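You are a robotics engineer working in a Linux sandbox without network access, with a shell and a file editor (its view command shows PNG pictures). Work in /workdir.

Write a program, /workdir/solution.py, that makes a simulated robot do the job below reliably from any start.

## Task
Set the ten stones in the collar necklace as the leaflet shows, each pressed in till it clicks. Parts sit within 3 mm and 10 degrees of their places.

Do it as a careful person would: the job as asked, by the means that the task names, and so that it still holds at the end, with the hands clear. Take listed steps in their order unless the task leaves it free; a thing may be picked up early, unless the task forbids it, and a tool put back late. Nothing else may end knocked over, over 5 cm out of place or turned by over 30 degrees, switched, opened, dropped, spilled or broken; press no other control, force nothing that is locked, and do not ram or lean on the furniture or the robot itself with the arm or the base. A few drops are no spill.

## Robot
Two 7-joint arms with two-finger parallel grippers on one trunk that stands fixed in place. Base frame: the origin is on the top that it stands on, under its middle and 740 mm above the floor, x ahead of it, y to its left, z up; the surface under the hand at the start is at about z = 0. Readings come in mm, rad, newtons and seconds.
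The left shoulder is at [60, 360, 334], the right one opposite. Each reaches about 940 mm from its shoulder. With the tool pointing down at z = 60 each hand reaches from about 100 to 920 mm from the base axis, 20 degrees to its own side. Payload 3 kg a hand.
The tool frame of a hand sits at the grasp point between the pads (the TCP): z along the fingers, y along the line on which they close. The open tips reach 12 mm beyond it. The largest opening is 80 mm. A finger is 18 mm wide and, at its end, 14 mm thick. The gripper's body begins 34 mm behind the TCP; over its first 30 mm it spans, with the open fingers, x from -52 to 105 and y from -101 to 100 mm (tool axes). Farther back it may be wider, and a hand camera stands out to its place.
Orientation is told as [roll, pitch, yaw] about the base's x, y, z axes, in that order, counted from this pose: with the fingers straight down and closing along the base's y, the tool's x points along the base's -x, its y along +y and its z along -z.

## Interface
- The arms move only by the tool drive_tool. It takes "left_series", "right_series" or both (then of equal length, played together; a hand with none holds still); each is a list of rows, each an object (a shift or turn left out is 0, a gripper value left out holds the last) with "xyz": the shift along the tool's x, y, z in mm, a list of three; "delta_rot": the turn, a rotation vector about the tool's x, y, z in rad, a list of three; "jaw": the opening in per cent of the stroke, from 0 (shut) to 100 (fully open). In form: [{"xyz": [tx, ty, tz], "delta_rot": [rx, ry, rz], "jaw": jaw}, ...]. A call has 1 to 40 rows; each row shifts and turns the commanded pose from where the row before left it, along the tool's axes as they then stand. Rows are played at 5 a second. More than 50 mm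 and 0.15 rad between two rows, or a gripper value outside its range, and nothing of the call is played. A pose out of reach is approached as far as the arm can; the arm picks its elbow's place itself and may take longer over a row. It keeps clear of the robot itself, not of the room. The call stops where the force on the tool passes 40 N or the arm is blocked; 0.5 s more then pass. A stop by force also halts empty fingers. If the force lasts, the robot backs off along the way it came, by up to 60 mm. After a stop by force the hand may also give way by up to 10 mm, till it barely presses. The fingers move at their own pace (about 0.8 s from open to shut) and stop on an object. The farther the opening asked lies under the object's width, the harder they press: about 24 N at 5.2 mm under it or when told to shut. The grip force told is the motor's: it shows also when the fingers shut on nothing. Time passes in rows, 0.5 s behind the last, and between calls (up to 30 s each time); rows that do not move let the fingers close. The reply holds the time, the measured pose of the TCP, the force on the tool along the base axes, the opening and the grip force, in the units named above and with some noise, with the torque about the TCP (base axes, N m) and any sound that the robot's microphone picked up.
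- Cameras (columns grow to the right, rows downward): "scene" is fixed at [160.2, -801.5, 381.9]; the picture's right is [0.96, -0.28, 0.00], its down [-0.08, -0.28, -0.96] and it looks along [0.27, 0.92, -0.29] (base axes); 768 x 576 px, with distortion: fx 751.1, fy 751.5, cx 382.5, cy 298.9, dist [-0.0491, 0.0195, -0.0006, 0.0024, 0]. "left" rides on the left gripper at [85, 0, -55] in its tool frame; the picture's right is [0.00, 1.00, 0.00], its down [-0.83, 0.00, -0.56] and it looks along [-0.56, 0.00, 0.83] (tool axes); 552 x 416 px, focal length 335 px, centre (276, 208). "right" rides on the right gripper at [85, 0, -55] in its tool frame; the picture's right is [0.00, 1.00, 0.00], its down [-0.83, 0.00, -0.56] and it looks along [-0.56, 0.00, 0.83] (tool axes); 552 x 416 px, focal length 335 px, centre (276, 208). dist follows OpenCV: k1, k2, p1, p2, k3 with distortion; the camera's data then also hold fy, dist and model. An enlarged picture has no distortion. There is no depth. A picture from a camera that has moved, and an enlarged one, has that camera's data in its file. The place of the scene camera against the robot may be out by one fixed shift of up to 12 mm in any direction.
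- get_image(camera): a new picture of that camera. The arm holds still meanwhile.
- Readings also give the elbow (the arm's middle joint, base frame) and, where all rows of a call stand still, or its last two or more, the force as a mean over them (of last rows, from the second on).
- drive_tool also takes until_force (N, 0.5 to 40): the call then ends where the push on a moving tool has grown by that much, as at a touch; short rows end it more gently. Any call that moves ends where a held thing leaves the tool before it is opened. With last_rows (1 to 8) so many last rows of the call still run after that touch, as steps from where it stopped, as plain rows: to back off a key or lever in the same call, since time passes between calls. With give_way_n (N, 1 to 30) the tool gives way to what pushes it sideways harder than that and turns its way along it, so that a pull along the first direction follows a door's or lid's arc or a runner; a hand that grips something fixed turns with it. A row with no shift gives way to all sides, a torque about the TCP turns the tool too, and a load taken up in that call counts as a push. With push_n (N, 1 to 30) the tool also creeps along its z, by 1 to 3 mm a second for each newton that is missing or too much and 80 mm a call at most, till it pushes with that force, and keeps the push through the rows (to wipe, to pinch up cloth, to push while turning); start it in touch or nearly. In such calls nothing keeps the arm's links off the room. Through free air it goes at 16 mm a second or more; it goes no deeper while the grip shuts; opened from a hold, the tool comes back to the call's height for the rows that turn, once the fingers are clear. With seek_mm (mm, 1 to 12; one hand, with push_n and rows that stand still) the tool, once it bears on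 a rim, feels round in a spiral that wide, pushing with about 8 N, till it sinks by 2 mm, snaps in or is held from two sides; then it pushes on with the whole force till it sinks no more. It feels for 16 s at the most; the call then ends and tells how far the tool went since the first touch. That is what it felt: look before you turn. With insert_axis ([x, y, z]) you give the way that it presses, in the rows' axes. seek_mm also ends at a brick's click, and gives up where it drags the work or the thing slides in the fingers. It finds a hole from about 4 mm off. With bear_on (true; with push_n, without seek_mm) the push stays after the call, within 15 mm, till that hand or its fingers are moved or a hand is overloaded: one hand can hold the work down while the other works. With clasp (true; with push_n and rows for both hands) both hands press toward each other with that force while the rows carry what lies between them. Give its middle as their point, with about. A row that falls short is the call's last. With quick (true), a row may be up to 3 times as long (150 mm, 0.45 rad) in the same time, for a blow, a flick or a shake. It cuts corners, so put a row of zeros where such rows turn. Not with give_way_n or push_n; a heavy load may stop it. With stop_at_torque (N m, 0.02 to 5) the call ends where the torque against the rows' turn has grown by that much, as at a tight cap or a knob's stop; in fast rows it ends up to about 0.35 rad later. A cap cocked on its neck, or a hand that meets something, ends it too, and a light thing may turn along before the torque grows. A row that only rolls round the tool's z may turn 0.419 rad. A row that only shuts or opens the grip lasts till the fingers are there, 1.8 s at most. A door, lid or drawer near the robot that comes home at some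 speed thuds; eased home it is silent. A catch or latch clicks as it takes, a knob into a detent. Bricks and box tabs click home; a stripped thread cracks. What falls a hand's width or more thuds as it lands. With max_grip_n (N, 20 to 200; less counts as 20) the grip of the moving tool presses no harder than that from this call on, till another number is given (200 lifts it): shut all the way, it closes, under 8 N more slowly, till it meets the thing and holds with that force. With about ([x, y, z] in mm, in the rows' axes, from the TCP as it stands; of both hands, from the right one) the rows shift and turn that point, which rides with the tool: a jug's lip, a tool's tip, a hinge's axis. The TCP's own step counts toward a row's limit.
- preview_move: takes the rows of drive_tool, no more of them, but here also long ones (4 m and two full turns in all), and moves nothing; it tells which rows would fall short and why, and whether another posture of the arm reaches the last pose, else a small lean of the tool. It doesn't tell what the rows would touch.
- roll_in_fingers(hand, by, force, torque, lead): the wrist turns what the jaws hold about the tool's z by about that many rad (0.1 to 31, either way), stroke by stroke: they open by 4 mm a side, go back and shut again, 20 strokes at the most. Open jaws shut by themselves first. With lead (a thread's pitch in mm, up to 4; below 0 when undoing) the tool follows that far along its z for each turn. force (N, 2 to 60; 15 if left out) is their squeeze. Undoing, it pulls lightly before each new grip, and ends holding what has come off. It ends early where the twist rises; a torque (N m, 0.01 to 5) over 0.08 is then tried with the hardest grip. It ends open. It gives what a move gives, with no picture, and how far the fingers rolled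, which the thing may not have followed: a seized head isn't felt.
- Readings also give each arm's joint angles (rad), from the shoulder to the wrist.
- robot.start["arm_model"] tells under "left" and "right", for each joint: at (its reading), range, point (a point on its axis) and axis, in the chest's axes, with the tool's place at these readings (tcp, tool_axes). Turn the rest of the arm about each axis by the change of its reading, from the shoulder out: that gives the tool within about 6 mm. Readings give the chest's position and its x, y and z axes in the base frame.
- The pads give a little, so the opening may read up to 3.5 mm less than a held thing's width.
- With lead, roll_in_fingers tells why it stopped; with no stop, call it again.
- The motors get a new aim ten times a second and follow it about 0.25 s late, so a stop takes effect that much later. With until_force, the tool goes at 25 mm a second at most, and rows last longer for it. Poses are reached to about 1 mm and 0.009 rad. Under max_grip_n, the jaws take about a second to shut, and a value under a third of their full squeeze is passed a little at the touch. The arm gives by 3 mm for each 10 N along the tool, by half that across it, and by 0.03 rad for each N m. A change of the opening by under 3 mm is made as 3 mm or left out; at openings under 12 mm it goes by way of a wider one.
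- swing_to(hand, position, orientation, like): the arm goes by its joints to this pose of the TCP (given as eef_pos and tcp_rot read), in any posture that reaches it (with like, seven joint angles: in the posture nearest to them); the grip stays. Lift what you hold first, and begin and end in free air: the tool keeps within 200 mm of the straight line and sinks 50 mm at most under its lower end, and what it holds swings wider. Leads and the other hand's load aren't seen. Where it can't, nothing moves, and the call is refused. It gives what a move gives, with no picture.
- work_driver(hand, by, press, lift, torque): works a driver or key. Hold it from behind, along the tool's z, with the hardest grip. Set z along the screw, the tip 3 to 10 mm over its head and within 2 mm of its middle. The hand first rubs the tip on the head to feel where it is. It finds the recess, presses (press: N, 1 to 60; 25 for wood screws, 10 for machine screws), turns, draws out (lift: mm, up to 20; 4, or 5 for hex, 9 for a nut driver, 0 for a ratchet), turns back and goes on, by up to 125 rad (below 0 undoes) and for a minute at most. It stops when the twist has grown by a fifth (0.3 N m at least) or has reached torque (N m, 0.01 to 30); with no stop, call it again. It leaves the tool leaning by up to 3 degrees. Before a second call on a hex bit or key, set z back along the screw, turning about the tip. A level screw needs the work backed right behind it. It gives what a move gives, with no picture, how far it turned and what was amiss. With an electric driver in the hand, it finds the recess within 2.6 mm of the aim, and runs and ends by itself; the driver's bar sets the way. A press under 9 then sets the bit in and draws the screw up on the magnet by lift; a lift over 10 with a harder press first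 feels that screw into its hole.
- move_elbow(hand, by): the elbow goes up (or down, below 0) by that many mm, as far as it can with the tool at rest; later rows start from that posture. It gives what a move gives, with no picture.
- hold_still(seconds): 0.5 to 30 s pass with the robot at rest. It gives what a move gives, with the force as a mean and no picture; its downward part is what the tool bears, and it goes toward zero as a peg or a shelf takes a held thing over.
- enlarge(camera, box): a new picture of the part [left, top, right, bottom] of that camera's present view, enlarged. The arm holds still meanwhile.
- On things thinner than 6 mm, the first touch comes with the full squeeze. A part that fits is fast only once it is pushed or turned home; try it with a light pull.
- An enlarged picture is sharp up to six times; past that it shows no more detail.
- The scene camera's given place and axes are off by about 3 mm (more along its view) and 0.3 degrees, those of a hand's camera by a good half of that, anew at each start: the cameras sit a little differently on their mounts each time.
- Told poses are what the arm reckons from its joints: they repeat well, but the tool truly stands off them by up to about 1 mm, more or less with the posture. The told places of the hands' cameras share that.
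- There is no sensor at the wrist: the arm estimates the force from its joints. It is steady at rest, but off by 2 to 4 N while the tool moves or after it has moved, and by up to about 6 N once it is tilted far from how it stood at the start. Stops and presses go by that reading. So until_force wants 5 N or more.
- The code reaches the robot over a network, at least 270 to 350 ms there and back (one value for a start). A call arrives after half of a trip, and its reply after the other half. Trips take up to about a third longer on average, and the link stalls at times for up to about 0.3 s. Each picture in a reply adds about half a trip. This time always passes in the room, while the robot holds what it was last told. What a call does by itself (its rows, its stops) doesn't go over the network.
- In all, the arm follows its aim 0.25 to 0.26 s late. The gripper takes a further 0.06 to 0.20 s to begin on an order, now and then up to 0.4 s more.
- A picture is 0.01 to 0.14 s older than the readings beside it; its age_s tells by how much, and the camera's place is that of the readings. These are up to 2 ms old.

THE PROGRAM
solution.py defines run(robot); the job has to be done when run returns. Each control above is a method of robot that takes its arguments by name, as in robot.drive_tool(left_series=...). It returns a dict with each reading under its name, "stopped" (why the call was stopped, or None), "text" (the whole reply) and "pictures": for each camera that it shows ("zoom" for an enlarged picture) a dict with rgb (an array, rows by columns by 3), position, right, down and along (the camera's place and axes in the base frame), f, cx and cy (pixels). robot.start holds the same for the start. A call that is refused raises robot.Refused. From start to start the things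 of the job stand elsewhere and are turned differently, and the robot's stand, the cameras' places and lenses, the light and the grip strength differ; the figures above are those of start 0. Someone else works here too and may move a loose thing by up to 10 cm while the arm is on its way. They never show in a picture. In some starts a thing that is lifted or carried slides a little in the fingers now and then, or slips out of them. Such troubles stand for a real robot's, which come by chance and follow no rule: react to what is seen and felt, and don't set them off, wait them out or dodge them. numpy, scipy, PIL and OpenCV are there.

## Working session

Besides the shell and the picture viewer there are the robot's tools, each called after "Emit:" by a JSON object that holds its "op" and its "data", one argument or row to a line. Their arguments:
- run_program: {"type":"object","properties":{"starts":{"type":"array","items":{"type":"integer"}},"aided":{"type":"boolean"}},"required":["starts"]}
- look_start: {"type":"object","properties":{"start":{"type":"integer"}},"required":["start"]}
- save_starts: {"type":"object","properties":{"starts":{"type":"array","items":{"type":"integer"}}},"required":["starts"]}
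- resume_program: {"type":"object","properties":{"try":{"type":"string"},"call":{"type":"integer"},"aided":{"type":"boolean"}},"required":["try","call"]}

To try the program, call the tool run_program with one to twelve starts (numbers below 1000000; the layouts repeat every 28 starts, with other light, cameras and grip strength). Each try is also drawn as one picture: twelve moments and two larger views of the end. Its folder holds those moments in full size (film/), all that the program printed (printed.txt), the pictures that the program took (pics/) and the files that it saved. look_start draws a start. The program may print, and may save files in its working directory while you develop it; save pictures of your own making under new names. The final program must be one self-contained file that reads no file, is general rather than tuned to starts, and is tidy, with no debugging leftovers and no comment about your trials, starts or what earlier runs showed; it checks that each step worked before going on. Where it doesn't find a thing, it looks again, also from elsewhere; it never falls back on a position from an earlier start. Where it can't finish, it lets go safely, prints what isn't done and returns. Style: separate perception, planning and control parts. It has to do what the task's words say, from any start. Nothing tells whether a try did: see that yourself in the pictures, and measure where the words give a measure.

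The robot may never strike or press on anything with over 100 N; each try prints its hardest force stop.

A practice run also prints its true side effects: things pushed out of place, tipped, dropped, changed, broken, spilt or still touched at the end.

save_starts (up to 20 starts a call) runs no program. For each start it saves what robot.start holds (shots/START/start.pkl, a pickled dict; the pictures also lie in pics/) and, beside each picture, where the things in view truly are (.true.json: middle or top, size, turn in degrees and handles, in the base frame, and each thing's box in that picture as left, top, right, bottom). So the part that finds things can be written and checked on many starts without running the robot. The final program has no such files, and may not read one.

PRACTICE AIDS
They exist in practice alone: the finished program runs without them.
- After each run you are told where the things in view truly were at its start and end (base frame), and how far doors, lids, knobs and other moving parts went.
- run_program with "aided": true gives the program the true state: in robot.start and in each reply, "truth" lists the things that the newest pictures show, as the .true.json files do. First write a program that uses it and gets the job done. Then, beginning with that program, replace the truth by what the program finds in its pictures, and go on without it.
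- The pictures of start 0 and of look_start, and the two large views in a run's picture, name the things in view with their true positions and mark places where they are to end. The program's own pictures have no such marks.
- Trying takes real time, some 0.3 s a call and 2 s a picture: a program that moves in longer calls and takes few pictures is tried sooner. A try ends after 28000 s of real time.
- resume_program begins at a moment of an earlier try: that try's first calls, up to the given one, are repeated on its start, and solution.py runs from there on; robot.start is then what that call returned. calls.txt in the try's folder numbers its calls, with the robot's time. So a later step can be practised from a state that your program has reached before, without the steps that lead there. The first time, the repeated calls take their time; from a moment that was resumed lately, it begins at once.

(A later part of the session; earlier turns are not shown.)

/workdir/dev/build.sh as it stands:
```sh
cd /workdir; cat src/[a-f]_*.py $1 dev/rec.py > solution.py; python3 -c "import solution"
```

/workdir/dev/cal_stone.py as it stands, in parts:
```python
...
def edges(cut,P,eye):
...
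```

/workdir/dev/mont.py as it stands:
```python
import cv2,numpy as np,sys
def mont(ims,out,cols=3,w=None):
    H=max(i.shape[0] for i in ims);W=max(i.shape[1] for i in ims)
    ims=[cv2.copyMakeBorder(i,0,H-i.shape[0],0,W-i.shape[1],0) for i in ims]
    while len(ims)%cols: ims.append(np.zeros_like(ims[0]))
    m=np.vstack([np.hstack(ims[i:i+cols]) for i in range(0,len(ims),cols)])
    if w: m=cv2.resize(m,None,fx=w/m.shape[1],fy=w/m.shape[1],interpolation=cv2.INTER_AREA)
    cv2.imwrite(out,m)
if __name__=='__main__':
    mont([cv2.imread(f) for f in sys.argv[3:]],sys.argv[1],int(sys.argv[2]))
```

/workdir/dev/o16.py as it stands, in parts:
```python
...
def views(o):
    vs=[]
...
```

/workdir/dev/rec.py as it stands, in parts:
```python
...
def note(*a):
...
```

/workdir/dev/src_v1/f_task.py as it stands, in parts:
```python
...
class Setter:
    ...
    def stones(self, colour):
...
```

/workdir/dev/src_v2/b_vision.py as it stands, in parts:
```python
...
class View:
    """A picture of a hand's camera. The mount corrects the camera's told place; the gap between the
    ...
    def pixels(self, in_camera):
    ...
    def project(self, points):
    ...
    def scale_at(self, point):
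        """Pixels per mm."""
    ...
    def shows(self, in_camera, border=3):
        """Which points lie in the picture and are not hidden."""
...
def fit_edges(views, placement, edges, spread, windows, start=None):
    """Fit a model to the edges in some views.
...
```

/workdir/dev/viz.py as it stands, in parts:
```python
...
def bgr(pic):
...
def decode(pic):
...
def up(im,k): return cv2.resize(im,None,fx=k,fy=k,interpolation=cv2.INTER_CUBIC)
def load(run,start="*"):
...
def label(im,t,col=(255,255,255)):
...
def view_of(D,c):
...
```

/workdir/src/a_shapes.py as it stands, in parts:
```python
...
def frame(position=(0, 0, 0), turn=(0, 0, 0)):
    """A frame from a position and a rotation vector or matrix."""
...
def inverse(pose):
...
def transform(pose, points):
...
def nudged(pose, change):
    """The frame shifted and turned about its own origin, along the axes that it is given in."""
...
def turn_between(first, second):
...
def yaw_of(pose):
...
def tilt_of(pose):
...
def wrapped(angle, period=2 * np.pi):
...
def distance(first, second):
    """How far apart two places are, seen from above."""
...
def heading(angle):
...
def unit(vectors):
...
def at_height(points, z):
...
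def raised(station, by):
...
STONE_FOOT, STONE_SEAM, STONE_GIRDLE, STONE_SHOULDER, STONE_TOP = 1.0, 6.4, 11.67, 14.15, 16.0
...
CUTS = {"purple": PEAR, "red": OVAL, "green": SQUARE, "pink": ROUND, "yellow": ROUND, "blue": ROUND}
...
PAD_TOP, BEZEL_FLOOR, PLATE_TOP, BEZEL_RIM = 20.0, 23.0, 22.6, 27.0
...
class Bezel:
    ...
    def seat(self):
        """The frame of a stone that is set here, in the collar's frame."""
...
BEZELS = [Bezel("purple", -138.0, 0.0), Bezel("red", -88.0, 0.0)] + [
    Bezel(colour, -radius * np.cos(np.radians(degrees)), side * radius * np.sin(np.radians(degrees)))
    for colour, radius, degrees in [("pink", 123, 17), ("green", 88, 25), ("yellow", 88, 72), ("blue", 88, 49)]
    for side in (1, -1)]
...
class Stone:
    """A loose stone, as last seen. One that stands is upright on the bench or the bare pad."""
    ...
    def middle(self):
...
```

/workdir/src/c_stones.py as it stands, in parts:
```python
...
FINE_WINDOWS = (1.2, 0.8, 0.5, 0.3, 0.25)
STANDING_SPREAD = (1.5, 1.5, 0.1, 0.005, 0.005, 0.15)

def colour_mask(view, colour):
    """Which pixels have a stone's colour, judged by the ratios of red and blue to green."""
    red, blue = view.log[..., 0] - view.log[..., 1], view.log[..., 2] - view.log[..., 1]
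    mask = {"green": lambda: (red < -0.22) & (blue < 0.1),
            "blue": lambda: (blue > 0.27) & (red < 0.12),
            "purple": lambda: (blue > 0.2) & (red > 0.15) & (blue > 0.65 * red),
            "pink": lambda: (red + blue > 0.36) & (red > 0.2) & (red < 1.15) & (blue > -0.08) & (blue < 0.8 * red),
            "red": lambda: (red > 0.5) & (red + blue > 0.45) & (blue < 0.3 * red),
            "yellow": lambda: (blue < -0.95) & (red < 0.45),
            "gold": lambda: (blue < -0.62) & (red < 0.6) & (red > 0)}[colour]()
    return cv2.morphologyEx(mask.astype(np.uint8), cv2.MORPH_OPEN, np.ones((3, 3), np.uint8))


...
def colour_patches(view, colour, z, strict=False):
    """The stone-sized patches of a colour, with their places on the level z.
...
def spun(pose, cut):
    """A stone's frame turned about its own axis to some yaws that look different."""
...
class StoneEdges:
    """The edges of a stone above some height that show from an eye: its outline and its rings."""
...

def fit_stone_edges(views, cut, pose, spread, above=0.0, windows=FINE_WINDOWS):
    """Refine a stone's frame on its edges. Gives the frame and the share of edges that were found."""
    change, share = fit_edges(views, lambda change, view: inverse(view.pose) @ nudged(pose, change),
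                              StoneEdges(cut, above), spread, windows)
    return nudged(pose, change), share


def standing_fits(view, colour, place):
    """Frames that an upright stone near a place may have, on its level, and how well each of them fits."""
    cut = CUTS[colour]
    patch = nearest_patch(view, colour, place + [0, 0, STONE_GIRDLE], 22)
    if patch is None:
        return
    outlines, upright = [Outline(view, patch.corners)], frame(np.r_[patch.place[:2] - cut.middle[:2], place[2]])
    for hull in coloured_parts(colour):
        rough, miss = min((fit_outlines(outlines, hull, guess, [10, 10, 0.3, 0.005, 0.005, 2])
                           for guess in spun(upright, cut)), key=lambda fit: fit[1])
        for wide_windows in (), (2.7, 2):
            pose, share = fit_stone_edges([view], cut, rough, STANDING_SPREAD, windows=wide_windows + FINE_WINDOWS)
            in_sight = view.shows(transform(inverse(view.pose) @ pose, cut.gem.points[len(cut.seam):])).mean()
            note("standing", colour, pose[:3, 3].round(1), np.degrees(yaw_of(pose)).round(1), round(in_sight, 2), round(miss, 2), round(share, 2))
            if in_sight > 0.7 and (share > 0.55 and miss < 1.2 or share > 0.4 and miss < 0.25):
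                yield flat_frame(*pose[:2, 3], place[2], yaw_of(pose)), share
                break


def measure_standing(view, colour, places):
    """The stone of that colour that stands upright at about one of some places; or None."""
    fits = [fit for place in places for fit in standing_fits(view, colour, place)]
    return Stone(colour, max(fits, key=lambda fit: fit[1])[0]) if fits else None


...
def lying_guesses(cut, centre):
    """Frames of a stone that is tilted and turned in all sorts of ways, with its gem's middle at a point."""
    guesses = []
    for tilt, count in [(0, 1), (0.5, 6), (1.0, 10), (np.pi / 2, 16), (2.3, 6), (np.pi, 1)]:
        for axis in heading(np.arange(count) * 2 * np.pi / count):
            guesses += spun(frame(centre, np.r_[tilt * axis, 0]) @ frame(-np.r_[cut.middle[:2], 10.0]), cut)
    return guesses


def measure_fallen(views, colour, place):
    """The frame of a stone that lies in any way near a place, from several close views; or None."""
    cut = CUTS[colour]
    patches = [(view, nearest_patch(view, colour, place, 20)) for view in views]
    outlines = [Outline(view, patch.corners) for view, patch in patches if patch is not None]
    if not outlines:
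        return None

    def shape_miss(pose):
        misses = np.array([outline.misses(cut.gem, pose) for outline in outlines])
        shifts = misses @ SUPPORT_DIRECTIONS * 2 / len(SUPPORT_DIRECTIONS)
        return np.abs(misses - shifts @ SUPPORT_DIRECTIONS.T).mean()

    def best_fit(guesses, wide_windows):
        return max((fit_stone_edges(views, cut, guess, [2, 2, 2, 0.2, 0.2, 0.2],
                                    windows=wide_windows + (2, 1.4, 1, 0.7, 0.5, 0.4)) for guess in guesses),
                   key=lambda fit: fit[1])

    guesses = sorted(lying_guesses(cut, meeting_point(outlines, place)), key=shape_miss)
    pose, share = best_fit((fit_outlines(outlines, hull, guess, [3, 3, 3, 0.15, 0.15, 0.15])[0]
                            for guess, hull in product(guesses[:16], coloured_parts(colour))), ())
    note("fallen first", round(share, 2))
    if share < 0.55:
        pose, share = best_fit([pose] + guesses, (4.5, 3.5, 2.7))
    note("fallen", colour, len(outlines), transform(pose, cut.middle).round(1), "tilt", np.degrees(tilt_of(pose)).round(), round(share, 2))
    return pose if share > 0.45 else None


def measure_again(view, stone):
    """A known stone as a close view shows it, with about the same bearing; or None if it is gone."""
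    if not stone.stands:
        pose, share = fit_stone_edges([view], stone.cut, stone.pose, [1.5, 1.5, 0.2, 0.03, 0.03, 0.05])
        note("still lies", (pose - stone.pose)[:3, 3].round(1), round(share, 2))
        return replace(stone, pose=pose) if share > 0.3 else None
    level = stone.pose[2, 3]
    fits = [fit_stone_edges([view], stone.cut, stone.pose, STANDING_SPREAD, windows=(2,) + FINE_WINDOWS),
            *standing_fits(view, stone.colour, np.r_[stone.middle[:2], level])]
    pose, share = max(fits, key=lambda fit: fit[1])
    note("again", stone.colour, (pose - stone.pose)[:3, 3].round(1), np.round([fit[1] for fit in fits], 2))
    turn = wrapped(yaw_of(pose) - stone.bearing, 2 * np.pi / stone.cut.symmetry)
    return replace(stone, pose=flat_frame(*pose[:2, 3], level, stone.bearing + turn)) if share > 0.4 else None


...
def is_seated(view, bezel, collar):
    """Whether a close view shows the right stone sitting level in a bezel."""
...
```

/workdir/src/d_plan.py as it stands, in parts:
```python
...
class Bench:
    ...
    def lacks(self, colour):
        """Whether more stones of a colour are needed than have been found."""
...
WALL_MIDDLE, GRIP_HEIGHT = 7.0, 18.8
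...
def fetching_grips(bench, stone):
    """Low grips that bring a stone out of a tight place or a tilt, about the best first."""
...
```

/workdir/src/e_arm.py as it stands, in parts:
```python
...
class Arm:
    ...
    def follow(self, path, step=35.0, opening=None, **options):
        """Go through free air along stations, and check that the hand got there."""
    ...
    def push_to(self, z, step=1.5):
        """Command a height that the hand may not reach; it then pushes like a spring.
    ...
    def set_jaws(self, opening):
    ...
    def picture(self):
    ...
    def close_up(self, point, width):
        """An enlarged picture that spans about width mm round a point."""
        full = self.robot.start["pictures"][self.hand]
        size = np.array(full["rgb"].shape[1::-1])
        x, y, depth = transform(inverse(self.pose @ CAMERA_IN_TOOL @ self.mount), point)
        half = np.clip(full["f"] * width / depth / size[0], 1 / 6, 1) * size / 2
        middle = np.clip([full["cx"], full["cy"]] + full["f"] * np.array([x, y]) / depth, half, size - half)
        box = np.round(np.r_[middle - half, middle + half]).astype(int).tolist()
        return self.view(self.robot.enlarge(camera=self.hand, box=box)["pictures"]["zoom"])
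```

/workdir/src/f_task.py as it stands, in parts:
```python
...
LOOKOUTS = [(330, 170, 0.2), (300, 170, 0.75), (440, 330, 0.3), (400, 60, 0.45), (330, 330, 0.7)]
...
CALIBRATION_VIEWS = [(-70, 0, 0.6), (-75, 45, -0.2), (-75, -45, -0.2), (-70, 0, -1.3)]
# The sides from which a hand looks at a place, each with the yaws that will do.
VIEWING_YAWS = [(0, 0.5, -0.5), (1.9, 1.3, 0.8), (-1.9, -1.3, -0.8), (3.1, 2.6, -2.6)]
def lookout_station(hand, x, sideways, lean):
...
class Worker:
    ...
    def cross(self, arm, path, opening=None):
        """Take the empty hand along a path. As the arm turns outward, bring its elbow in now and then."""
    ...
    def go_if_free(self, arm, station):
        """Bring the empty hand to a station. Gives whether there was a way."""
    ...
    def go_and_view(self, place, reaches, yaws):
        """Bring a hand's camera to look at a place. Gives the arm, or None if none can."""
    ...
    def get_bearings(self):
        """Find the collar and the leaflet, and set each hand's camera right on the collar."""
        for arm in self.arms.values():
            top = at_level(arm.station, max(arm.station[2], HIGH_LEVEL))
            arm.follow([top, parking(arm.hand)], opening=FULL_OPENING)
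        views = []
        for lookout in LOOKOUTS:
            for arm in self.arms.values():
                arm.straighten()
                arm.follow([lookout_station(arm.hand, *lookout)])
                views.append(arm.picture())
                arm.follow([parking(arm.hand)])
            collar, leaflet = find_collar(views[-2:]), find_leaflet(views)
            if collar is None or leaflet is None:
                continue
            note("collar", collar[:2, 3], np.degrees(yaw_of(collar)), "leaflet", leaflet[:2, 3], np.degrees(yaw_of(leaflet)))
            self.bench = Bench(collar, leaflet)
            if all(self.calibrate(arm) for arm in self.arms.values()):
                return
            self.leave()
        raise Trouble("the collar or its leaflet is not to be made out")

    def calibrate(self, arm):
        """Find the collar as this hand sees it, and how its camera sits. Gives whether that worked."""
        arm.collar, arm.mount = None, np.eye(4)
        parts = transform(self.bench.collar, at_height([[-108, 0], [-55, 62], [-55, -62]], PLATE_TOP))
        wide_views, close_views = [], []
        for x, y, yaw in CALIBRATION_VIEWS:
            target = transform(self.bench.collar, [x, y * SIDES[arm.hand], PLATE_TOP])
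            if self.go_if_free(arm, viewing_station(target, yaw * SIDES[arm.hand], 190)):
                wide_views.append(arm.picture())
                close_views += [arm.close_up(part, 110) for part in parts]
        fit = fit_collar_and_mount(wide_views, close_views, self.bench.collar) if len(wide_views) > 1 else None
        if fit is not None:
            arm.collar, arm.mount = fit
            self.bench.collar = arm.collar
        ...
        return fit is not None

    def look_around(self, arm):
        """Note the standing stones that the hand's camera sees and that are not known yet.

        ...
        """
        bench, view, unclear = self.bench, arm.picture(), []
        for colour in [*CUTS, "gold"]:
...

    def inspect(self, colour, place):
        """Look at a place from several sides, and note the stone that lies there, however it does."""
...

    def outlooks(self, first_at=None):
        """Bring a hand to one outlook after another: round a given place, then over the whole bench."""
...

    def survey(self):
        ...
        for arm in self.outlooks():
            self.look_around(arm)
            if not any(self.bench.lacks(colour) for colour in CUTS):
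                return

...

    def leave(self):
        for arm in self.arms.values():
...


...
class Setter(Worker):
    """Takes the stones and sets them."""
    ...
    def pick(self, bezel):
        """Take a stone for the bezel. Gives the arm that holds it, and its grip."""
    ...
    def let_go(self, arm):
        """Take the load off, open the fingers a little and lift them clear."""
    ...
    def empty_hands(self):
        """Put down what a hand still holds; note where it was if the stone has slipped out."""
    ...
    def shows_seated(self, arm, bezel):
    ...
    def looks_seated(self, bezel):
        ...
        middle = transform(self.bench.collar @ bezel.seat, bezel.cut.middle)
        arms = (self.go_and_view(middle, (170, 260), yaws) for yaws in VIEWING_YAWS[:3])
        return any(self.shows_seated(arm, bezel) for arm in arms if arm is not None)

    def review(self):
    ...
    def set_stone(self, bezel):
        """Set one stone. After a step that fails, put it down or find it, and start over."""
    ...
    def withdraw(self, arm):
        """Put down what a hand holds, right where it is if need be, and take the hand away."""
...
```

View /workdir/dev/a.png

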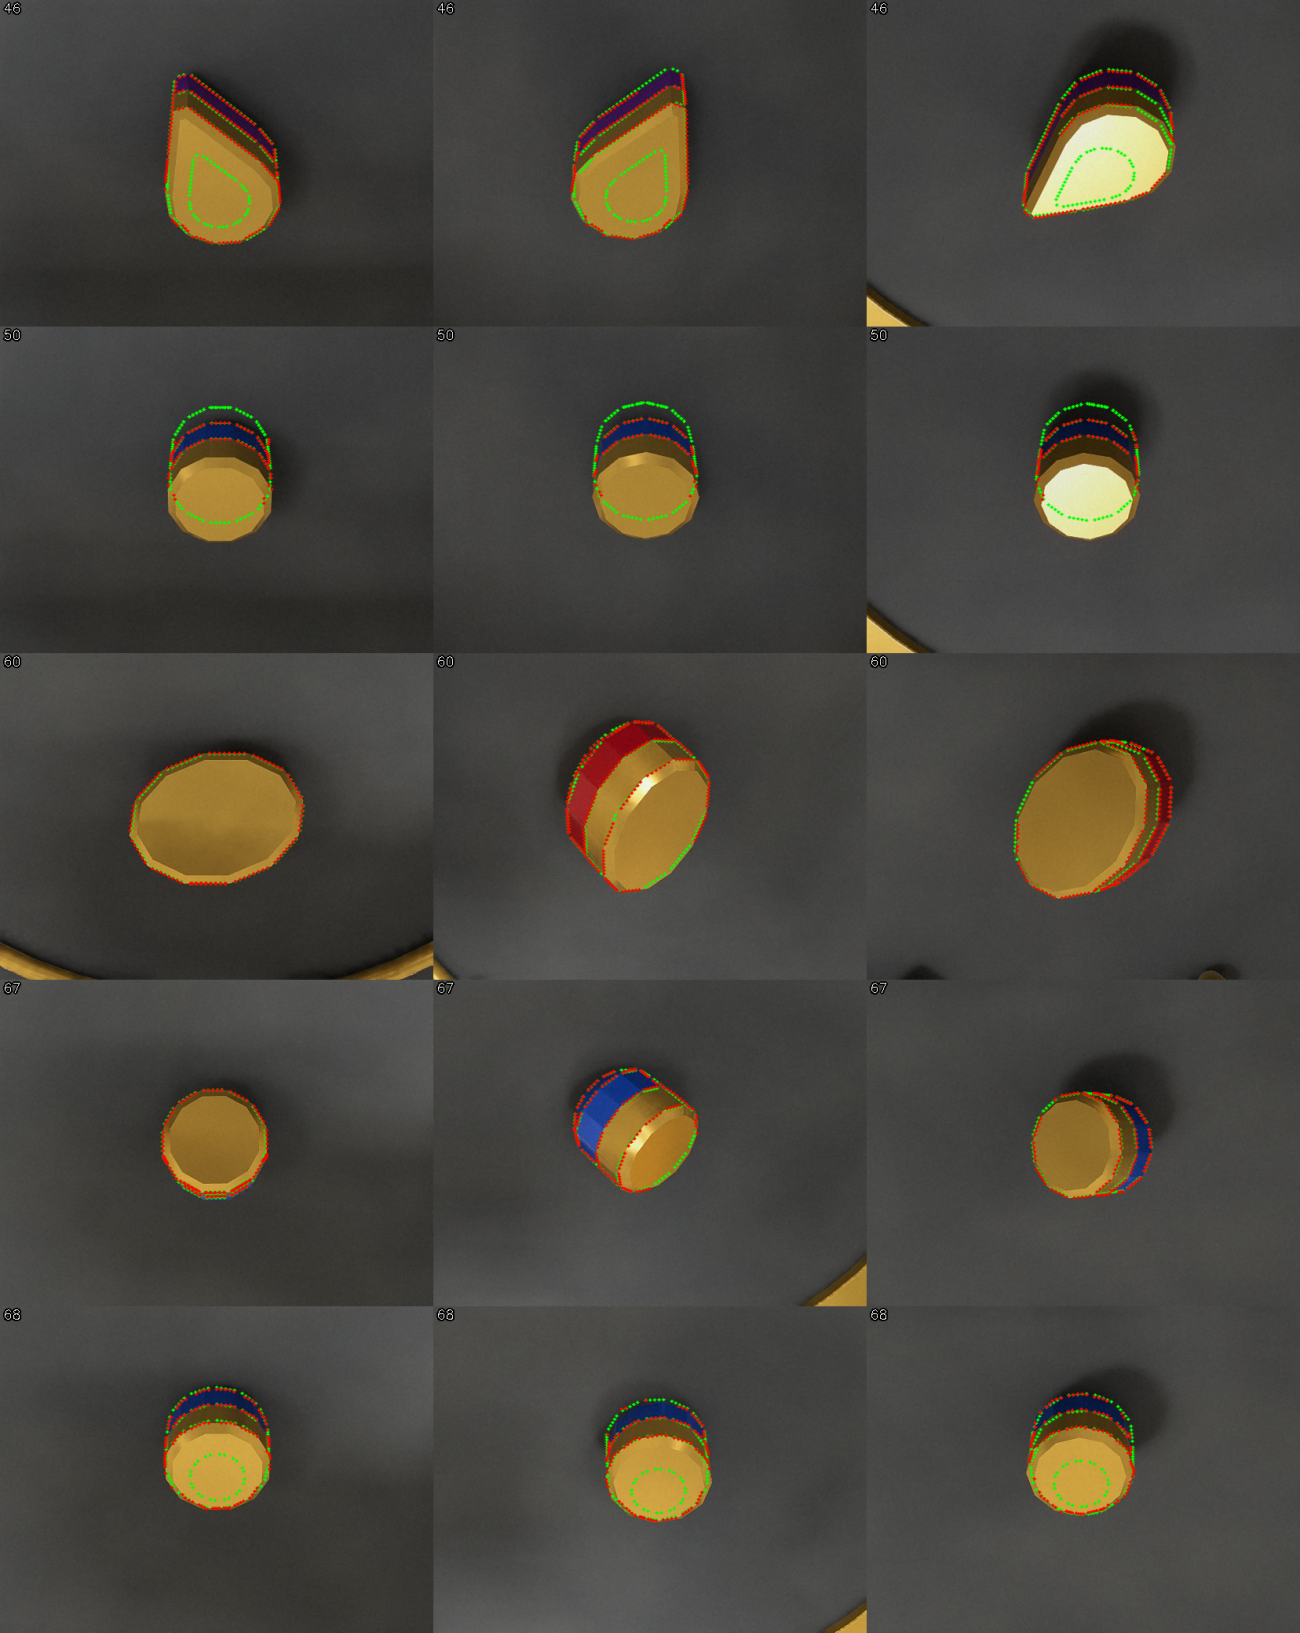

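```bash
cd /workdir; cp -r src dev/src_v3; python3 - <<'E'
p='src/c_stones.py'; s=open(p).read()
s=s.replace('''def colour_mask(view, colour):''','''@lru_cache(maxsize=8)
def colour_mask(view, colour):''')
s=s.replace('''def fit_stone_edges(views, cut, pose, spread, above=0.0, windows=FINE_WINDOWS):
    """Refine a stone's frame on its edges. Gives the frame and the share of edges that were found."""
    change, share = fit_edges(views, lambda change, view: inverse(view.pose) @ nudged(pose, change),
                              StoneEdges(cut, above), spread, windows)
    return nudged(pose, change), share
''','''def colour_share(views, colour, pose):
    """How much of what shows of a stone's gem has its colour; about a half if hardly any of it shows."""
    gem = CUTS[colour].gem
    first, second, third = gem.points[gem.simplices.T]
    areas = np.linalg.norm(np.cross(second - first, third - first), axis=1) / 2 * (gem.equations[:, 2] > -0.99)
    coloured, in_sight = 5.0, 10.0
    for view in views:
        to_camera = inverse(view.pose) @ pose
        middles = transform(to_camera, (first + second + third) / 3)
        facing = np.maximum(gem.equations[:, :3] @ unit(inverse(to_camera)[:3, 3]), 0)
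        seen_areas = areas * facing * view.shows(middles)
        columns, rows = np.clip(view.pixels(middles), 0, view.size - 1).astype(int).T
        coloured += seen_areas @ colour_mask(view, colour)[rows, columns]
        in_sight += seen_areas.sum()
    return coloured / in_sight


def fit_stone(views, colour, guess, spread, above=0.0, windows=FINE_WINDOWS):
    """Refine a stone's frame on its edges.

    Gives the frame, and as its score the share of the edges that were found; less if the gem lacks its colour.
    """
    change, share = fit_edges(views, lambda change, view: inverse(view.pose) @ nudged(guess, change),
                              StoneEdges(CUTS[colour], above), spread, windows)
    pose = nudged(guess, change)
    return pose, share * min(colour_share(views, colour, pose) / 0.4, 1)
''')
s=s.replace("pose, share = fit_stone_edges([view], cut, rough, STANDING_SPREAD, windows=wide_windows + FINE_WINDOWS)","pose, score = fit_stone([view], colour, rough, STANDING_SPREAD, windows=wide_windows + FINE_WINDOWS)")
s=s.replace("round(miss, 2), round(share, 2))","round(miss, 2), round(score, 2))")
s=s.replace("(share > 0.55 and miss < 1.2 or share > 0.4 and miss < 0.25)","(score > 0.55 and miss < 1.2 or score > 0.4 and miss < 0.25)").replace("yaw_of(pose)), share\n","yaw_of(pose)), score\n")
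i=s.index("def measure_fallen"); 
head,tail=s[:i],s[i:]
tail=tail.replace("share","score")
tail=tail.replace('''        return max((fit_stone_edges(views, cut, guess, [2, 2, 2, 0.2, 0.2, 0.2],
                                    windows=wide_windows + (2, 1.4, 1, 0.7, 0.5, 0.4)) for guess in guesses),
                   key=lambda fit: fit[1])
''','''        windows = wide_windows + (2, 1.4, 1, 0.7, 0.5, 0.4)
        return best_of(fit_stone(views, colour, guess, [2, 2, 2, 0.2, 0.2, 0.2], windows=windows) for guess in guesses)
''')
tail=tail.replace('''    if score < 0.55:
        pose, score = best_fit([pose] + guesses, (4.5, 3.5, 2.7))
''','''    if score < 0.55:
        pose, score = best_fit([pose] + guesses, (4.5, 3.5, 2.7))
    pose, score = best_of([(pose, score), best_fit(look_alikes(cut, pose), ())])
''')
tail=tail.replace("fit_stone_edges([view], stone.cut,","fit_stone([view], stone.colour,").replace("fit_stone_edges([view], cut,","fit_stone([view], colour,")
tail=tail.replace("    pose, score = max(fits, key=lambda fit: fit[1])","    pose, score = best_of(fits)")
tail=tail.replace('''max([(pose, score)] + [fit_stone([view], colour, guess, spread) for guess in guesses],
                          key=lambda fit: fit[1])''','''best_of([(pose, score)] + [fit_stone([view], colour, guess, spread) for guess in guesses])''')
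j=tail.index("    pose, score = fit_stone_edges([view], bezel.cut")
tail=tail[:j]+'''    pose, score = fit_stone([view], bezel.colour, seat, [0.7, 0.7, 0.7, 0.03, 0.03, 0.1], above=STONE_SEAM - 0.1)
    shift, lean = (pose - seat)[:3, 3], turn_between(seat, pose)[:2]
    note("seated", bezel, shift.round(2), np.degrees(turn_between(seat, pose)).round(1), round(score, 2), round(colour_share([view], bezel.colour, pose), 2))
    return score > 0.5 and np.linalg.norm(shift) < 2.5 and np.linalg.norm(lean) < 0.1
'''
head+='''def look_alikes(cut, pose):
    """Frames that a stone's frame is easily mixed up with: turned over, or shifted along its axis."""
    return [pose @ frame(cut.middle + [0, 0, shift], (turn, 0, 0)) @ frame(-cut.middle)
            for turn in (0, np.pi) for shift in (-5.3, -2.6, 0, 2.6, 5.3)]


'''
s=head+tail
s=s.replace('''def standing_fits(''','''def best_of(fits):
    return max(fits, key=lambda fit: fit[1])


def standing_fits(''').replace("Stone(colour, max(fits, key=lambda fit: fit[1])[0]) if fits else None","Stone(colour, best_of(fits)[0]) if fits else None")
open(p,'w').write(s)
E
grep -n "fit_stone_edges" src/*.py; sh dev/build.sh; cd dev; cat > o17.py <<'E'
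from o16 import *
import time
msgs=[]
S.note=lambda *a: msgs.append(a)
for i,o in enumerate(F):
    cut=S.CUTS[o['colour']];msgs.clear();t0=time.time()
    out=S.measure_fallen(views(o),o['colour'],o['place'])
    t=o['truth']
    if out is None: print(i,o['run'],o['colour'],None,[(x['centre'],x['tilt']) for x in t],msgs);continue
    m=S.transform(out,cut.middle);tl=np.degrees(S.tilt_of(out))
    x=min(t,key=lambda x:np.linalg.norm(m-x['centre'])) if t else dict(centre=S.transform(o['out'],cut.middle),tilt=np.degrees(S.tilt_of(o['out'])))
    bad=np.linalg.norm(m-x['centre'])>2.8 or abs(tl-x['tilt'])>10
    if bad or msgs[-1][-1]<0.7 or msgs[0][-1]<0.55: print(i,o['run'],o['colour'],m.round(1),round(tl),x['centre'],x['tilt'],'BAD' if bad else '',msgs[0][-1],msgs[-1][-1],round(time.time()-t0,1))
E
time python3 o17.py
```

```text
1 017_start6 green [314.3  -2.3  32.1] 0 [314.263  -2.263  32.055] 0.4500286038934828  0.68 0.68 2.0
12 018_start13 green [ 399.6 -114.1   30.8] 21 [398.0, -114.0, 30.0] 21  0.6 0.6 1.6
13 018_start13 yellow [ 339.8 -202.7    8.6] 136 [339.0, -203.0, 9.0] 136  0.59 0.59 3.5
15 018_start13 yellow [ 212.2 -209.2    8.7] 91 [211.0, -210.0, 9.0] 90  0.33 0.75 9.1
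19 018_start16 pink [ 50.5 -16.7   8. ] 90 [52.0, -16.0, 8.0] 90  0.69 0.69 1.3
22 018_start16 blue [276.7 146.7  28.5] 91 [279.0, 146.0, 29.0] 90  0.64 0.64 1.7
24 020_start13 purple [421.7 -42.7  27.2] 180 [420.0, -43.0, 28.0] 180  0.66 0.66 2.1
28 020_start13 green [423.6 -38.4  28.6] 92 [422.0, -39.0, 29.0] 90  0.52 0.6 6.9
31 020_start13 blue [384.5 -38.9  27.3] 180 [383.0, -39.0, 28.0] 180  0.61 0.62 2.1
32 020_start13 blue [421.6 -38.1  28.8] 90 [421.0, -38.0, 29.0] 90  0.62 0.62 1.8
35 020_start16 purple [414.7  60.1  26.9] 180 [416.0, 60.0, 28.0] 180  0.2 0.84 20.2
38 020_start16 green [353.6  61.1  30.5] 90 [354.0, 61.0, 31.0] 90  0.67 0.67 2.0
43 023_start16 yellow [393.7  71.   27.1] 180 [395.0, 71.0, 28.0] 180  0.42 0.79 7.8
46 023_start16 purple [384.   58.7  27.1] 180 [385.0, 59.0, 28.0] 180  0.42 0.82 21.8
50 023_start16 blue [380.7  59.9  26.8] 180 [382.0, 60.0, 28.0] 180  0.32 0.81 6.9
53 023_start20 yellow [389.5 -39.2  26.8] 180 [388.0, -39.0, 28.0] 180  0.43 0.79 7.3
57 023_start20 purple [383.3 -74.5  26.7] 180 [382.0, -75.0, 28.0] 180  0.18 0.84 21.2
61 023_start20 red [384.5 -38.9  26.9] 180 [384.487 -38.919  26.895] 179.8571898454699  0.14 0.85 11.0
64 023_start20 green [423.3 -38.1  27.1] 180 [422.0, -38.0, 28.0] 180  0.25 0.82 6.1
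65 023_start20 green [385.9 -35.   28.8] 91 [384.0, -35.0, 29.0] 90  0.69 0.69 1.7
66 023_start20 blue [388.8 -41.1  28. ] 90 [387.0, -41.0, 28.0] 90  0.68 0.68 1.6
68 023_start20 blue [384.4 -40.   26.9] 180 [383.0, -40.0, 28.0] 180  0.23 0.76 6.3
69 023_start20 blue [384.5 -39.9  27.1] 180 [383.0, -40.0, 28.0] 180  0.27 0.82 6.3
real	4m14.579s
user	4m14.633s
sys	0m0.132s
```

```bash
cd /workdir/dev; cat > o18.py <<'E'
from viz import *
import glob,collections
S.note=lambda *a: None
stat=collections.defaultdict(list)
for f in sorted(sum((glob.glob(f'/workdir/runs/{r}_*/log.pkl') for r in sys.argv[1:]),[])):
    D=pickle.load(open(f,'rb'));run=f.split('/')[-2]
    for c in D['calls']:
        fn=c['fn'];n=D['log'][c.get('pic',0)]['n']
        if fn=='is_seated':
            v=view_of(D,c);b=S.BEZELS[c['args'][0]];r=S.is_seated(v,b,c['args'][1])
            cs=S.colour_share([v],b.colour,c['args'][1]@b.seat)
            if c['out']: stat[fn,b.colour].append(cs)
            if r!=c['out']: print(run,n,fn,b,c['out'],r,round(cs,2))
        elif fn in('measure_held','measure_standing') and c['out'] is not None:
            v=view_of(D,c);col=c['args'][0];cs=S.colour_share([v],col,c['out']);stat[fn,col].append(cs)
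            if cs<0.45: print(run,n,fn,col,round(cs,2),round(S.tilt_of(c['out']),2))
    del D
for k,v in sorted(stat.items()): print(k,len(v),np.percentile(v,[0,5,50]).round(2))
E
python3 o18.py 016 017 > o18a.txt & python3 o18.py 021 023 > o18b.txt; wait; cat o18a.txt o18b.txt
```

```text
('is_seated', 'blue') 56 [0.81 0.86 0.91]
('is_seated', 'green') 57 [0.72 0.78 0.91]
('is_seated', 'pink') 56 [0.81 0.84 0.9 ]
('is_seated', 'purple') 28 [0.84 0.85 0.88]
('is_seated', 'red') 28 [0.83 0.83 0.86]
('is_seated', 'yellow') 56 [0.86 0.88 0.92]
('measure_held', 'blue') 89 [0.67 0.83 0.91]
('measure_held', 'green') 89 [0.84 0.9  0.95]
('measure_held', 'pink') 88 [0.8  0.87 0.91]
('measure_held', 'purple') 44 [0.67 0.81 0.89]
('measure_held', 'red') 44 [0.71 0.77 0.86]
('measure_held', 'yellow') 84 [0.58 0.6  0.69]
('measure_standing', 'blue') 64 [0.68 0.88 0.95]
('measure_standing', 'green') 61 [0.66 0.89 0.95]
('measure_standing', 'pink') 59 [0.66 0.78 0.96]
('measure_standing', 'purple') 32 [0.81 0.85 0.97]
('measure_standing', 'red') 31 [0.66 0.77 0.94]
('measure_standing', 'yellow') 58 [0.69 0.82 0.89]
023_start16 247 measure_held purple 0.17 1.58
023_start16 274 measure_held purple 0.02 0.01
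023_start16 476 measure_held blue 0.2 1.57
023_start16 534 measure_held blue 0.38 3.12
023_start20 116 measure_held yellow 0.18 1.57
023_start20 255 measure_held purple 0.17 1.62
023_start20 291 measure_held purple 0.23 1.67
023_start20 439 measure_held red 0.08 1.57
023_start20 598 measure_held green 0.17 1.53
023_start20 735 measure_held blue 0.27 1.73
023_start20 814 measure_held blue 0.03 0.05
023_start20 829 measure_held blue 0.03 0.01
023_start20 831 measure_held blue 0.03 0.03
023_start20 833 measure_held blue 0.03 0.03
('is_seated', 'blue') 46 [0.83 0.84 0.9 ]
('is_seated', 'green') 47 [0.78 0.82 0.92]
('is_seated', 'pink') 44 [0.83 0.84 0.9 ]
('is_seated', 'purple') 24 [0.84 0.85 0.88]
('is_seated', 'red') 24 [0.83 0.84 0.86]
('is_seated', 'yellow') 46 [0.87 0.88 0.92]
('measure_held', 'blue') 116 [0.03 0.36 0.91]
('measure_held', 'green') 78 [0.17 0.9  0.94]
('measure_held', 'pink') 66 [0.85 0.88 0.92]
('measure_held', 'purple') 50 [0.02 0.2  0.88]
('measure_held', 'red') 46 [0.08 0.76 0.86]
('measure_held', 'yellow') 81 [0.18 0.63 0.68]
('measure_standing', 'blue') 29 [0.62 0.87 0.96]
('measure_standing', 'green') 28 [0.66 0.86 0.96]
('measure_standing', 'pink') 27 [0.68 0.77 0.94]
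('measure_standing', 'purple') 20 [0.7  0.89 0.97]
('measure_standing', 'red') 17 [0.7  0.88 0.96]
('measure_standing', 'yellow') 30 [0.71 0.8  0.91]
```

```bash
cd /workdir; python3 - <<'E'
p='src/c_stones.py'; s=open(p).read()
s=s.replace("facing = np.maximum(gem.equations[:, :3] @ unit(inverse(to_camera)[:3, 3]), 0)","facing = np.maximum(gem.equations[:, :3] @ unit(inverse(to_camera)[:3, 3]) - 0.3, 0)")
s=s.replace('"""How much of what shows of a stone\'s gem has its colour; about a half if hardly any of it shows."""','"""How much of a stone\'s gem has its colour where it faces the cameras; a half if none of it does."""')
open(p,'w').write(s)
E
sh dev/build.sh; cd dev; python3 o18.py 021 023 018 020 > o18b.txt & python3 o17.py | grep "BAD\|None\|020_start13\|023" | cut -c1-120; wait; cat o18b.txt
```

```text
24 020_start13 purple [421.7 -42.7  27.2] 180 [420.0, -43.0, 28.0] 180  0.66 0.66 1.7
28 020_start13 green [423.6 -38.4  28.6] 92 [422.0, -39.0, 29.0] 90  0.52 0.6 6.0
31 020_start13 blue [384.5 -38.9  27.3] 180 [383.0, -39.0, 28.0] 180  0.61 0.62 1.8
32 020_start13 blue [421.6 -38.1  28.8] 90 [421.0, -38.0, 29.0] 90  0.62 0.62 1.5
43 023_start16 yellow [393.7  71.   27.1] 180 [395.0, 71.0, 28.0] 180  0.42 0.79 7.7
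46 023_start16 purple [384.   58.7  27.1] 180 [385.0, 59.0, 28.0] 180  0.42 0.82 20.4
50 023_start16 blue [380.7  59.9  26.8] 180 [382.0, 60.0, 28.0] 180  0.35 0.81 6.2
53 023_start20 yellow [389.5 -39.2  26.8] 180 [388.0, -39.0, 28.0] 180  0.43 0.79 7.2
57 023_start20 purple [383.3 -74.5  26.7] 180 [382.0, -75.0, 28.0] 180  0.18 0.84 19.4
61 023_start20 red [384.5 -38.9  26.9] 180 [384.487 -38.919  26.895] 179.8571898454699  0.18 0.85 9.4
64 023_start20 green [423.3 -38.1  27.1] 180 [422.0, -38.0, 28.0] 180  0.25 0.82 5.7
65 023_start20 green [385.9 -35.   28.8] 91 [384.0, -35.0, 29.0] 90  0.69 0.69 1.6
66 023_start20 blue [388.8 -41.1  28. ] 90 [387.0, -41.0, 28.0] 90  0.68 0.68 1.6
68 023_start20 blue None [([383.0, -40.0, 28.0], 180)] [('fallen first', np.float64(0.26)), ('fallen', 'blue', 3, array(
69 023_start20 blue [384.5 -39.9  27.1] 180 [383.0, -40.0, 28.0] 180  0.27 0.82 6.8
020_start13 534 measure_held blue 0.42 1.59
020_start16 260 measure_held purple 0.2 1.55
023_start16 274 measure_held purple 0.03 0.01
023_start16 534 measure_held blue 0.42 3.12
023_start20 439 measure_held red 0.21 1.57
023_start20 814 measure_held blue 0.05 0.05
023_start20 829 measure_held blue 0.05 0.01
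023_start20 831 measure_held blue 0.05 0.03
023_start20 833 measure_held blue 0.05 0.03
('is_seated', 'blue') 59 [0.88 0.9  0.94]
('is_seated', 'green') 57 [0.84 0.88 0.96]
('is_seated', 'pink') 50 [0.91 0.92 0.95]
('is_seated', 'purple') 32 [0.93 0.93 0.96]
('is_seated', 'red') 31 [0.92 0.92 0.94]
('is_seated', 'yellow') 57 [0.86 0.89 0.93]
('measure_held', 'blue') 142 [0.05 0.5  0.94]
('measure_held', 'green') 102 [0.5  0.89 0.96]
('measure_held', 'pink') 74 [0.84 0.92 0.94]
('measure_held', 'purple') 82 [0.03 0.5  0.93]
('measure_held', 'red') 64 [0.21 0.85 0.92]
('measure_held', 'yellow') 104 [0.5  0.67 0.73]
('measure_standing', 'blue') 52 [0.64 0.94 0.96]
('measure_standing', 'green') 51 [0.63 0.93 0.97]
('measure_standing', 'pink') 39 [0.6  0.65 0.94]
('measure_standing', 'purple') 39 [0.67 0.95 0.97]
('measure_standing', 'red') 34 [0.68 0.91 0.98]
('measure_standing', 'yellow') 61 [0.65 0.92 0.94]
```

```bash
cd /workdir; python3 - <<'E'
p='src/c_stones.py'; s=open(p).read()
s=s.replace('''    """Frames of a stone that is tilted and turned in all sorts of ways, with its gem's middle at a point."""
    guesses = []
    for tilt, count in [(0, 1), (0.5, 6), (1.0, 10), (np.pi / 2, 16), (2.3, 6), (np.pi, 1)]:
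        for axis in heading(np.arange(count) * 2 * np.pi / count):
            guesses += spun(frame(centre, np.r_[tilt * axis, 0]) @ frame(-np.r_[cut.middle[:2], 10.0]), cut)
    return guesses
''','''    """Frames of a stone that is tilted and turned in all sorts of ways, with its gem's middle at a point.

    On its head it shows only the near side of its gem, which then seems to lie lower than it does.
    """
    guesses = []
    for tilt, count, lift in [(0, 1, 0), (0.5, 6, 0), (1.0, 10, 0), (np.pi / 2, 16, 0), (2.3, 6, 0),
                              (np.pi, 1, 0), (np.pi, 1, 4), (np.pi, 1, 8)]:
        for axis in heading(np.arange(count) * 2 * np.pi / count):
            tilted = frame(centre + [0, 0, lift], np.r_[tilt * axis, 0])
            guesses += spun(tilted @ frame(-np.r_[cut.middle[:2], 10.0]), cut)
    return guesses
''')
open(p,'w').write(s)
E
sh dev/build.sh; cd dev; sed -i 's/^for i,o in enumerate(F):/for i,o in list(enumerate(F))[int(sys.argv[1])::2]:/' o17.py; python3 o17.py 0 > o17a.txt & python3 o17.py 1 > o17b.txt; wait; cat o17a.txt o17b.txt | sort -n | cut -c1-120
```

```text
1 017_start6 green [314.3  -2.3  32.1] 0 [314.263  -2.263  32.055] 0.4500286038934828  0.68 0.68 2.0
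12 018_start13 green [ 399.6 -114.1   30.8] 21 [398.0, -114.0, 30.0] 21  0.6 0.6 1.6
13 018_start13 yellow [ 339.8 -202.7    8.6] 136 [339.0, -203.0, 9.0] 136  0.59 0.59 3.7
15 018_start13 yellow [ 212.2 -209.2    8.7] 91 [211.0, -210.0, 9.0] 90  0.33 0.75 10.4
19 018_start16 pink [ 50.5 -16.7   8. ] 90 [52.0, -16.0, 8.0] 90  0.69 0.69 1.4
22 018_start16 blue [276.7 146.7  28.5] 91 [279.0, 146.0, 29.0] 90  0.64 0.64 1.9
24 020_start13 purple [421.7 -42.7  27.2] 180 [420.0, -43.0, 28.0] 180  0.66 0.66 2.2
28 020_start13 green [423.6 -38.4  28.6] 92 [422.0, -39.0, 29.0] 90  0.52 0.6 7.7
31 020_start13 blue [384.5 -38.9  27.3] 180 [383.0, -39.0, 28.0] 180  0.62 0.62 1.9
32 020_start13 blue [421.6 -38.1  28.8] 90 [421.0, -38.0, 29.0] 90  0.62 0.62 1.6
35 020_start16 purple [414.7  60.1  26.9] 180 [416.0, 60.0, 28.0] 180  0.21 0.84 20.3
38 020_start16 green [353.6  61.1  30.5] 90 [354.0, 61.0, 31.0] 90  0.67 0.67 1.8
46 023_start16 purple [384.   58.7  27.1] 180 [385.0, 59.0, 28.0] 180  0.42 0.82 21.4
61 023_start20 red [384.5 -38.9  26.9] 180 [384.487 -38.919  26.895] 179.8571898454699  0.18 0.85 12.2
65 023_start20 green [385.9 -35.   28.8] 91 [384.0, -35.0, 29.0] 90  0.69 0.69 1.9
66 023_start20 blue [388.8 -41.1  28. ] 90 [387.0, -41.0, 28.0] 90  0.68 0.68 1.9
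```

```bash
cd /workdir/dev; cat > o19.py <<'E'
from viz import *
D=load(23,20)
ims=[]
P=np.array([337,26,31.])
for L in D['log']:
    if 862<=L['n']<=925 and 'look_around' in L['who']:
        v=S.View(decode(L['pic']),np.eye(4),80,None)
        u=v.project(P)
        if not (30<u[0]<520 and 30<u[1]<385): continue
        ps=[p for p in S.colour_patches(v,'blue',31) if S.distance(p.place,P)<25]
        m=S.colour_mask(v,'blue');x,y=u.astype(int)
        print(L['n'],L['who'],u.round(),round(v.scale_at(P),2),len(ps),m[y-30:y+30,x-30:x+30].sum())
        ims.append(label(up(bgr(L['pic'])[y-30:y+30,x-30:x+30],4),str(L['n'])))
mont(ims[:10],'a.png',5)
E
python3 o19.py
```

```text
863 ['try_to_set', 'search', 'look_around', 'picture'] [275. 213.] 1.24 0 0
865 ['try_to_set', 'search', 'look_around', 'picture'] [279. 215.] 1.23 0 0
867 ['try_to_set', 'search', 'look_around', 'picture'] [274. 217.] 1.23 0 0
869 ['try_to_set', 'search', 'look_around', 'picture'] [278. 217.] 1.23 0 0
877 ['try_to_set', 'search', 'look_around', 'picture'] [454. 144.] 0.79 0 0
883 ['try_to_set', 'search', 'look_around', 'picture'] [145. 143.] 0.83 0 0
890 ['try_to_set', 'search', 'look_around', 'picture'] [448. 312.] 0.75 0 0
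896 ['try_to_set', 'search', 'look_around', 'picture'] [150. 315.] 0.78 0 0
906 ['try_to_set', 'search', 'look_around', 'picture'] [353. 148.] 0.85 0 0
914 ['try_to_set', 'search', 'look_around', 'picture'] [245. 148.] 0.87 0 0
```

View /workdir/dev/a.png

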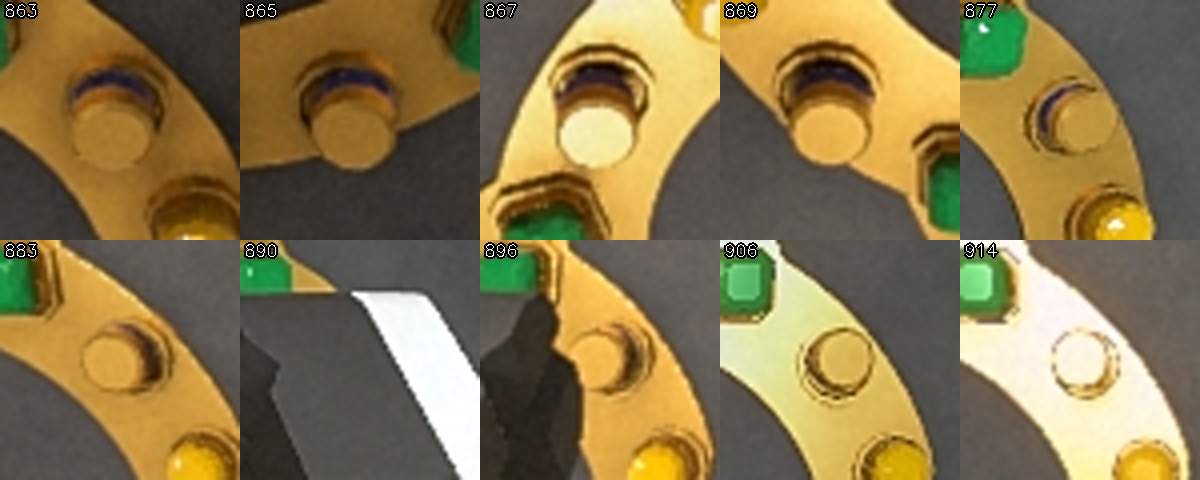

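```bash
cd /workdir; python3 - <<'E'
p='src/f_task.py'; s=open(p).read()
s=s.replace('''# The sides from which a hand looks at a place''','''# The middles of three close views that cover the collar's plate.
COLLAR_PARTS = at_height([[-108, 0], [-55, 62], [-55, -62]], PLATE_TOP)
# The sides from which a hand looks at a place''')
s=s.replace("parts = transform(self.bench.collar, at_height([[-108, 0], [-55, 62], [-55, -62]], PLATE_TOP))","parts = transform(self.bench.collar, COLLAR_PARTS)")
s=s.replace('''    def look_around(self, arm):
        """Note the standing stones that the hand's camera sees and that are not known yet.''','''    def note_stones(self, arm, view):
        """Note the standing stones that a hand's view shows and that are not known yet.''')
s=s.replace("bench, view, unclear = self.bench, arm.picture(), []","bench, unclear = self.bench, []")
i=s.index("    def outlooks("); j=s.index("    def leave(")
s=s[:i]+'''    def views_round(self, place, reaches, width):
        """Views of a place from each side in turn, each with the arm that stands there to take it."""
        for yaws in VIEWING_YAWS:
            arm = self.go_and_view(place, reaches, yaws)
            if arm is not None:
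                yield arm, arm.close_up(place, width)

    def views_of_bench(self):
        for lookout, arm in product(LOOKOUTS, reversed(self.arms.values())):
            if self.go_if_free(arm, lookout_station(arm.hand, *lookout)):
                yield arm, arm.picture()

    def views_for_search(self, last_seen):
        """Views round where a stone was last seen, over the whole bench, and at last close to the collar."""
        if last_seen is not None:
            yield from self.views_round(np.r_[last_seen[:2], PAD_TOP], (280, 340), np.inf)
        yield from self.views_of_bench()
        for part in transform(self.bench.collar, COLLAR_PARTS):
            yield from self.views_round(part, (190, 260), 130)

    def survey(self):
        """Look over the bench till all the stones are found."""
        for arm, view in self.views_of_bench():
            self.note_stones(arm, view)
            if not any(self.bench.lacks(colour) for colour in CUTS):
                return

    def search(self, colour, last_seen):
        """Look for a stone that is lost, and closely at all that may be it."""
        inspected = []
        for arm, view in self.views_for_search(last_seen):
            for place in (place for seen, place in self.note_stones(arm, view) if seen in (colour, "gold")):
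                if self.bench.lacks(colour) and all(distance(place, old) > 8 for old in inspected):
                    inspected.append(place)
                    self.inspect(colour, place)
            if not self.bench.lacks(colour):
                return

'''+s[j:]
s=s.replace('''        views = []
        for yaws in VIEWING_YAWS:
            arm = self.go_and_view(place, (170, 260), yaws) if len(views) < 3 else None
            if arm is not None:
                views.append(arm.close_up(place, 70))
''','''        views = [view for _, view in islice(self.views_round(place, (170, 260), 70), 3)]
''')
s=s.replace("        self.look_around(arm)\n        if seen not in","        self.note_stones(arm, arm.picture())\n        if seen not in")
s=s.replace('''        arms = (self.go_and_view(middle, (170, 260), yaws) for yaws in VIEWING_YAWS[:3])
        return any(self.shows_seated(arm, bezel) for arm in arms if arm is not None)
''','''        views = islice(self.views_round(middle, (170, 260), 50), 3)
        return any(is_seated(view, bezel, arm.collar) for arm, view in views)
''')
open(p,'w').write(s)
p='src/e_arm.py'; s=open(p).read()
s=s.replace('''        """An enlarged picture that spans about width mm round a point."""
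        full''','''        """An enlarged picture that spans about width mm round a point, or as much as the camera sees."""
        full''')
open(p,'w').write(s)
E
grep -n "look_around\|outlooks" src/*.py dev/x5.py dev/drop.py
cat > dev/x6.py <<'E'

# ---- experiment: a stone turned on its head and left on the plate or in a bezel
_lean=lean_along
_pg=plan_grips
def run(robot):
    global lean_along,plan_grips
    st=Setter(robot)
    st.get_bearings();st.survey()
    for k,target in ((8,BEZELS[8]),(2,BEZELS[7]),(4,BEZELS[5])):
        bezel=BEZELS[k]
        lean_along=lambda axis,yaw: wrapped(_lean(axis,yaw)+np.pi)
        plan_grips=lambda bench,stone,bezel: fetching_grips(bench,stone)
        try:
            for _ in range(5):
                st.tried=[]
                if st.bench.lacks(bezel.colour): st.search(bezel.colour,st.last_seen)
                over=[s for s in st.bench.stones(bezel.colour) if tilt_of(s.pose)>2.9]
                if over:
                    s=over[0];arm=st.arms['right']
                    a=np.r_[s.middle[:2],PAD_TOP+GRIP_HEIGHT,0,0,0.4]
                    st.go_if_free(arm,raised(a,25));arm.follow([a],step=5,opening=40);arm.set_jaws(0)
                    st.bench.loose.remove(s)
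                    b=np.r_[transform(arm.collar,target.seat[:3,3])[:2],BEZEL_FLOOR+GRIP_HEIGHT+1.5,0,0,0.4]
                    arm.follow([raised(a,30),raised(b,30),raised(b,6)],step=10);arm.push_to(b[2]);st.let_go(arm);st.last_seen=b[:3]
                    note('LEFT on its head in',target)
                    break
                st.pick(bezel);st.empty_hands()
        except Trouble as e: print('exp',e)
        lean_along,plan_grips=_lean,_pg
        st.set_stone(bezel)
    print([str(b) for b in st.bench.filled])
    for arm in st.arms.values(): st.withdraw(arm)
E
sh dev/build.sh dev/x6.py
```

```text
(no output)
```

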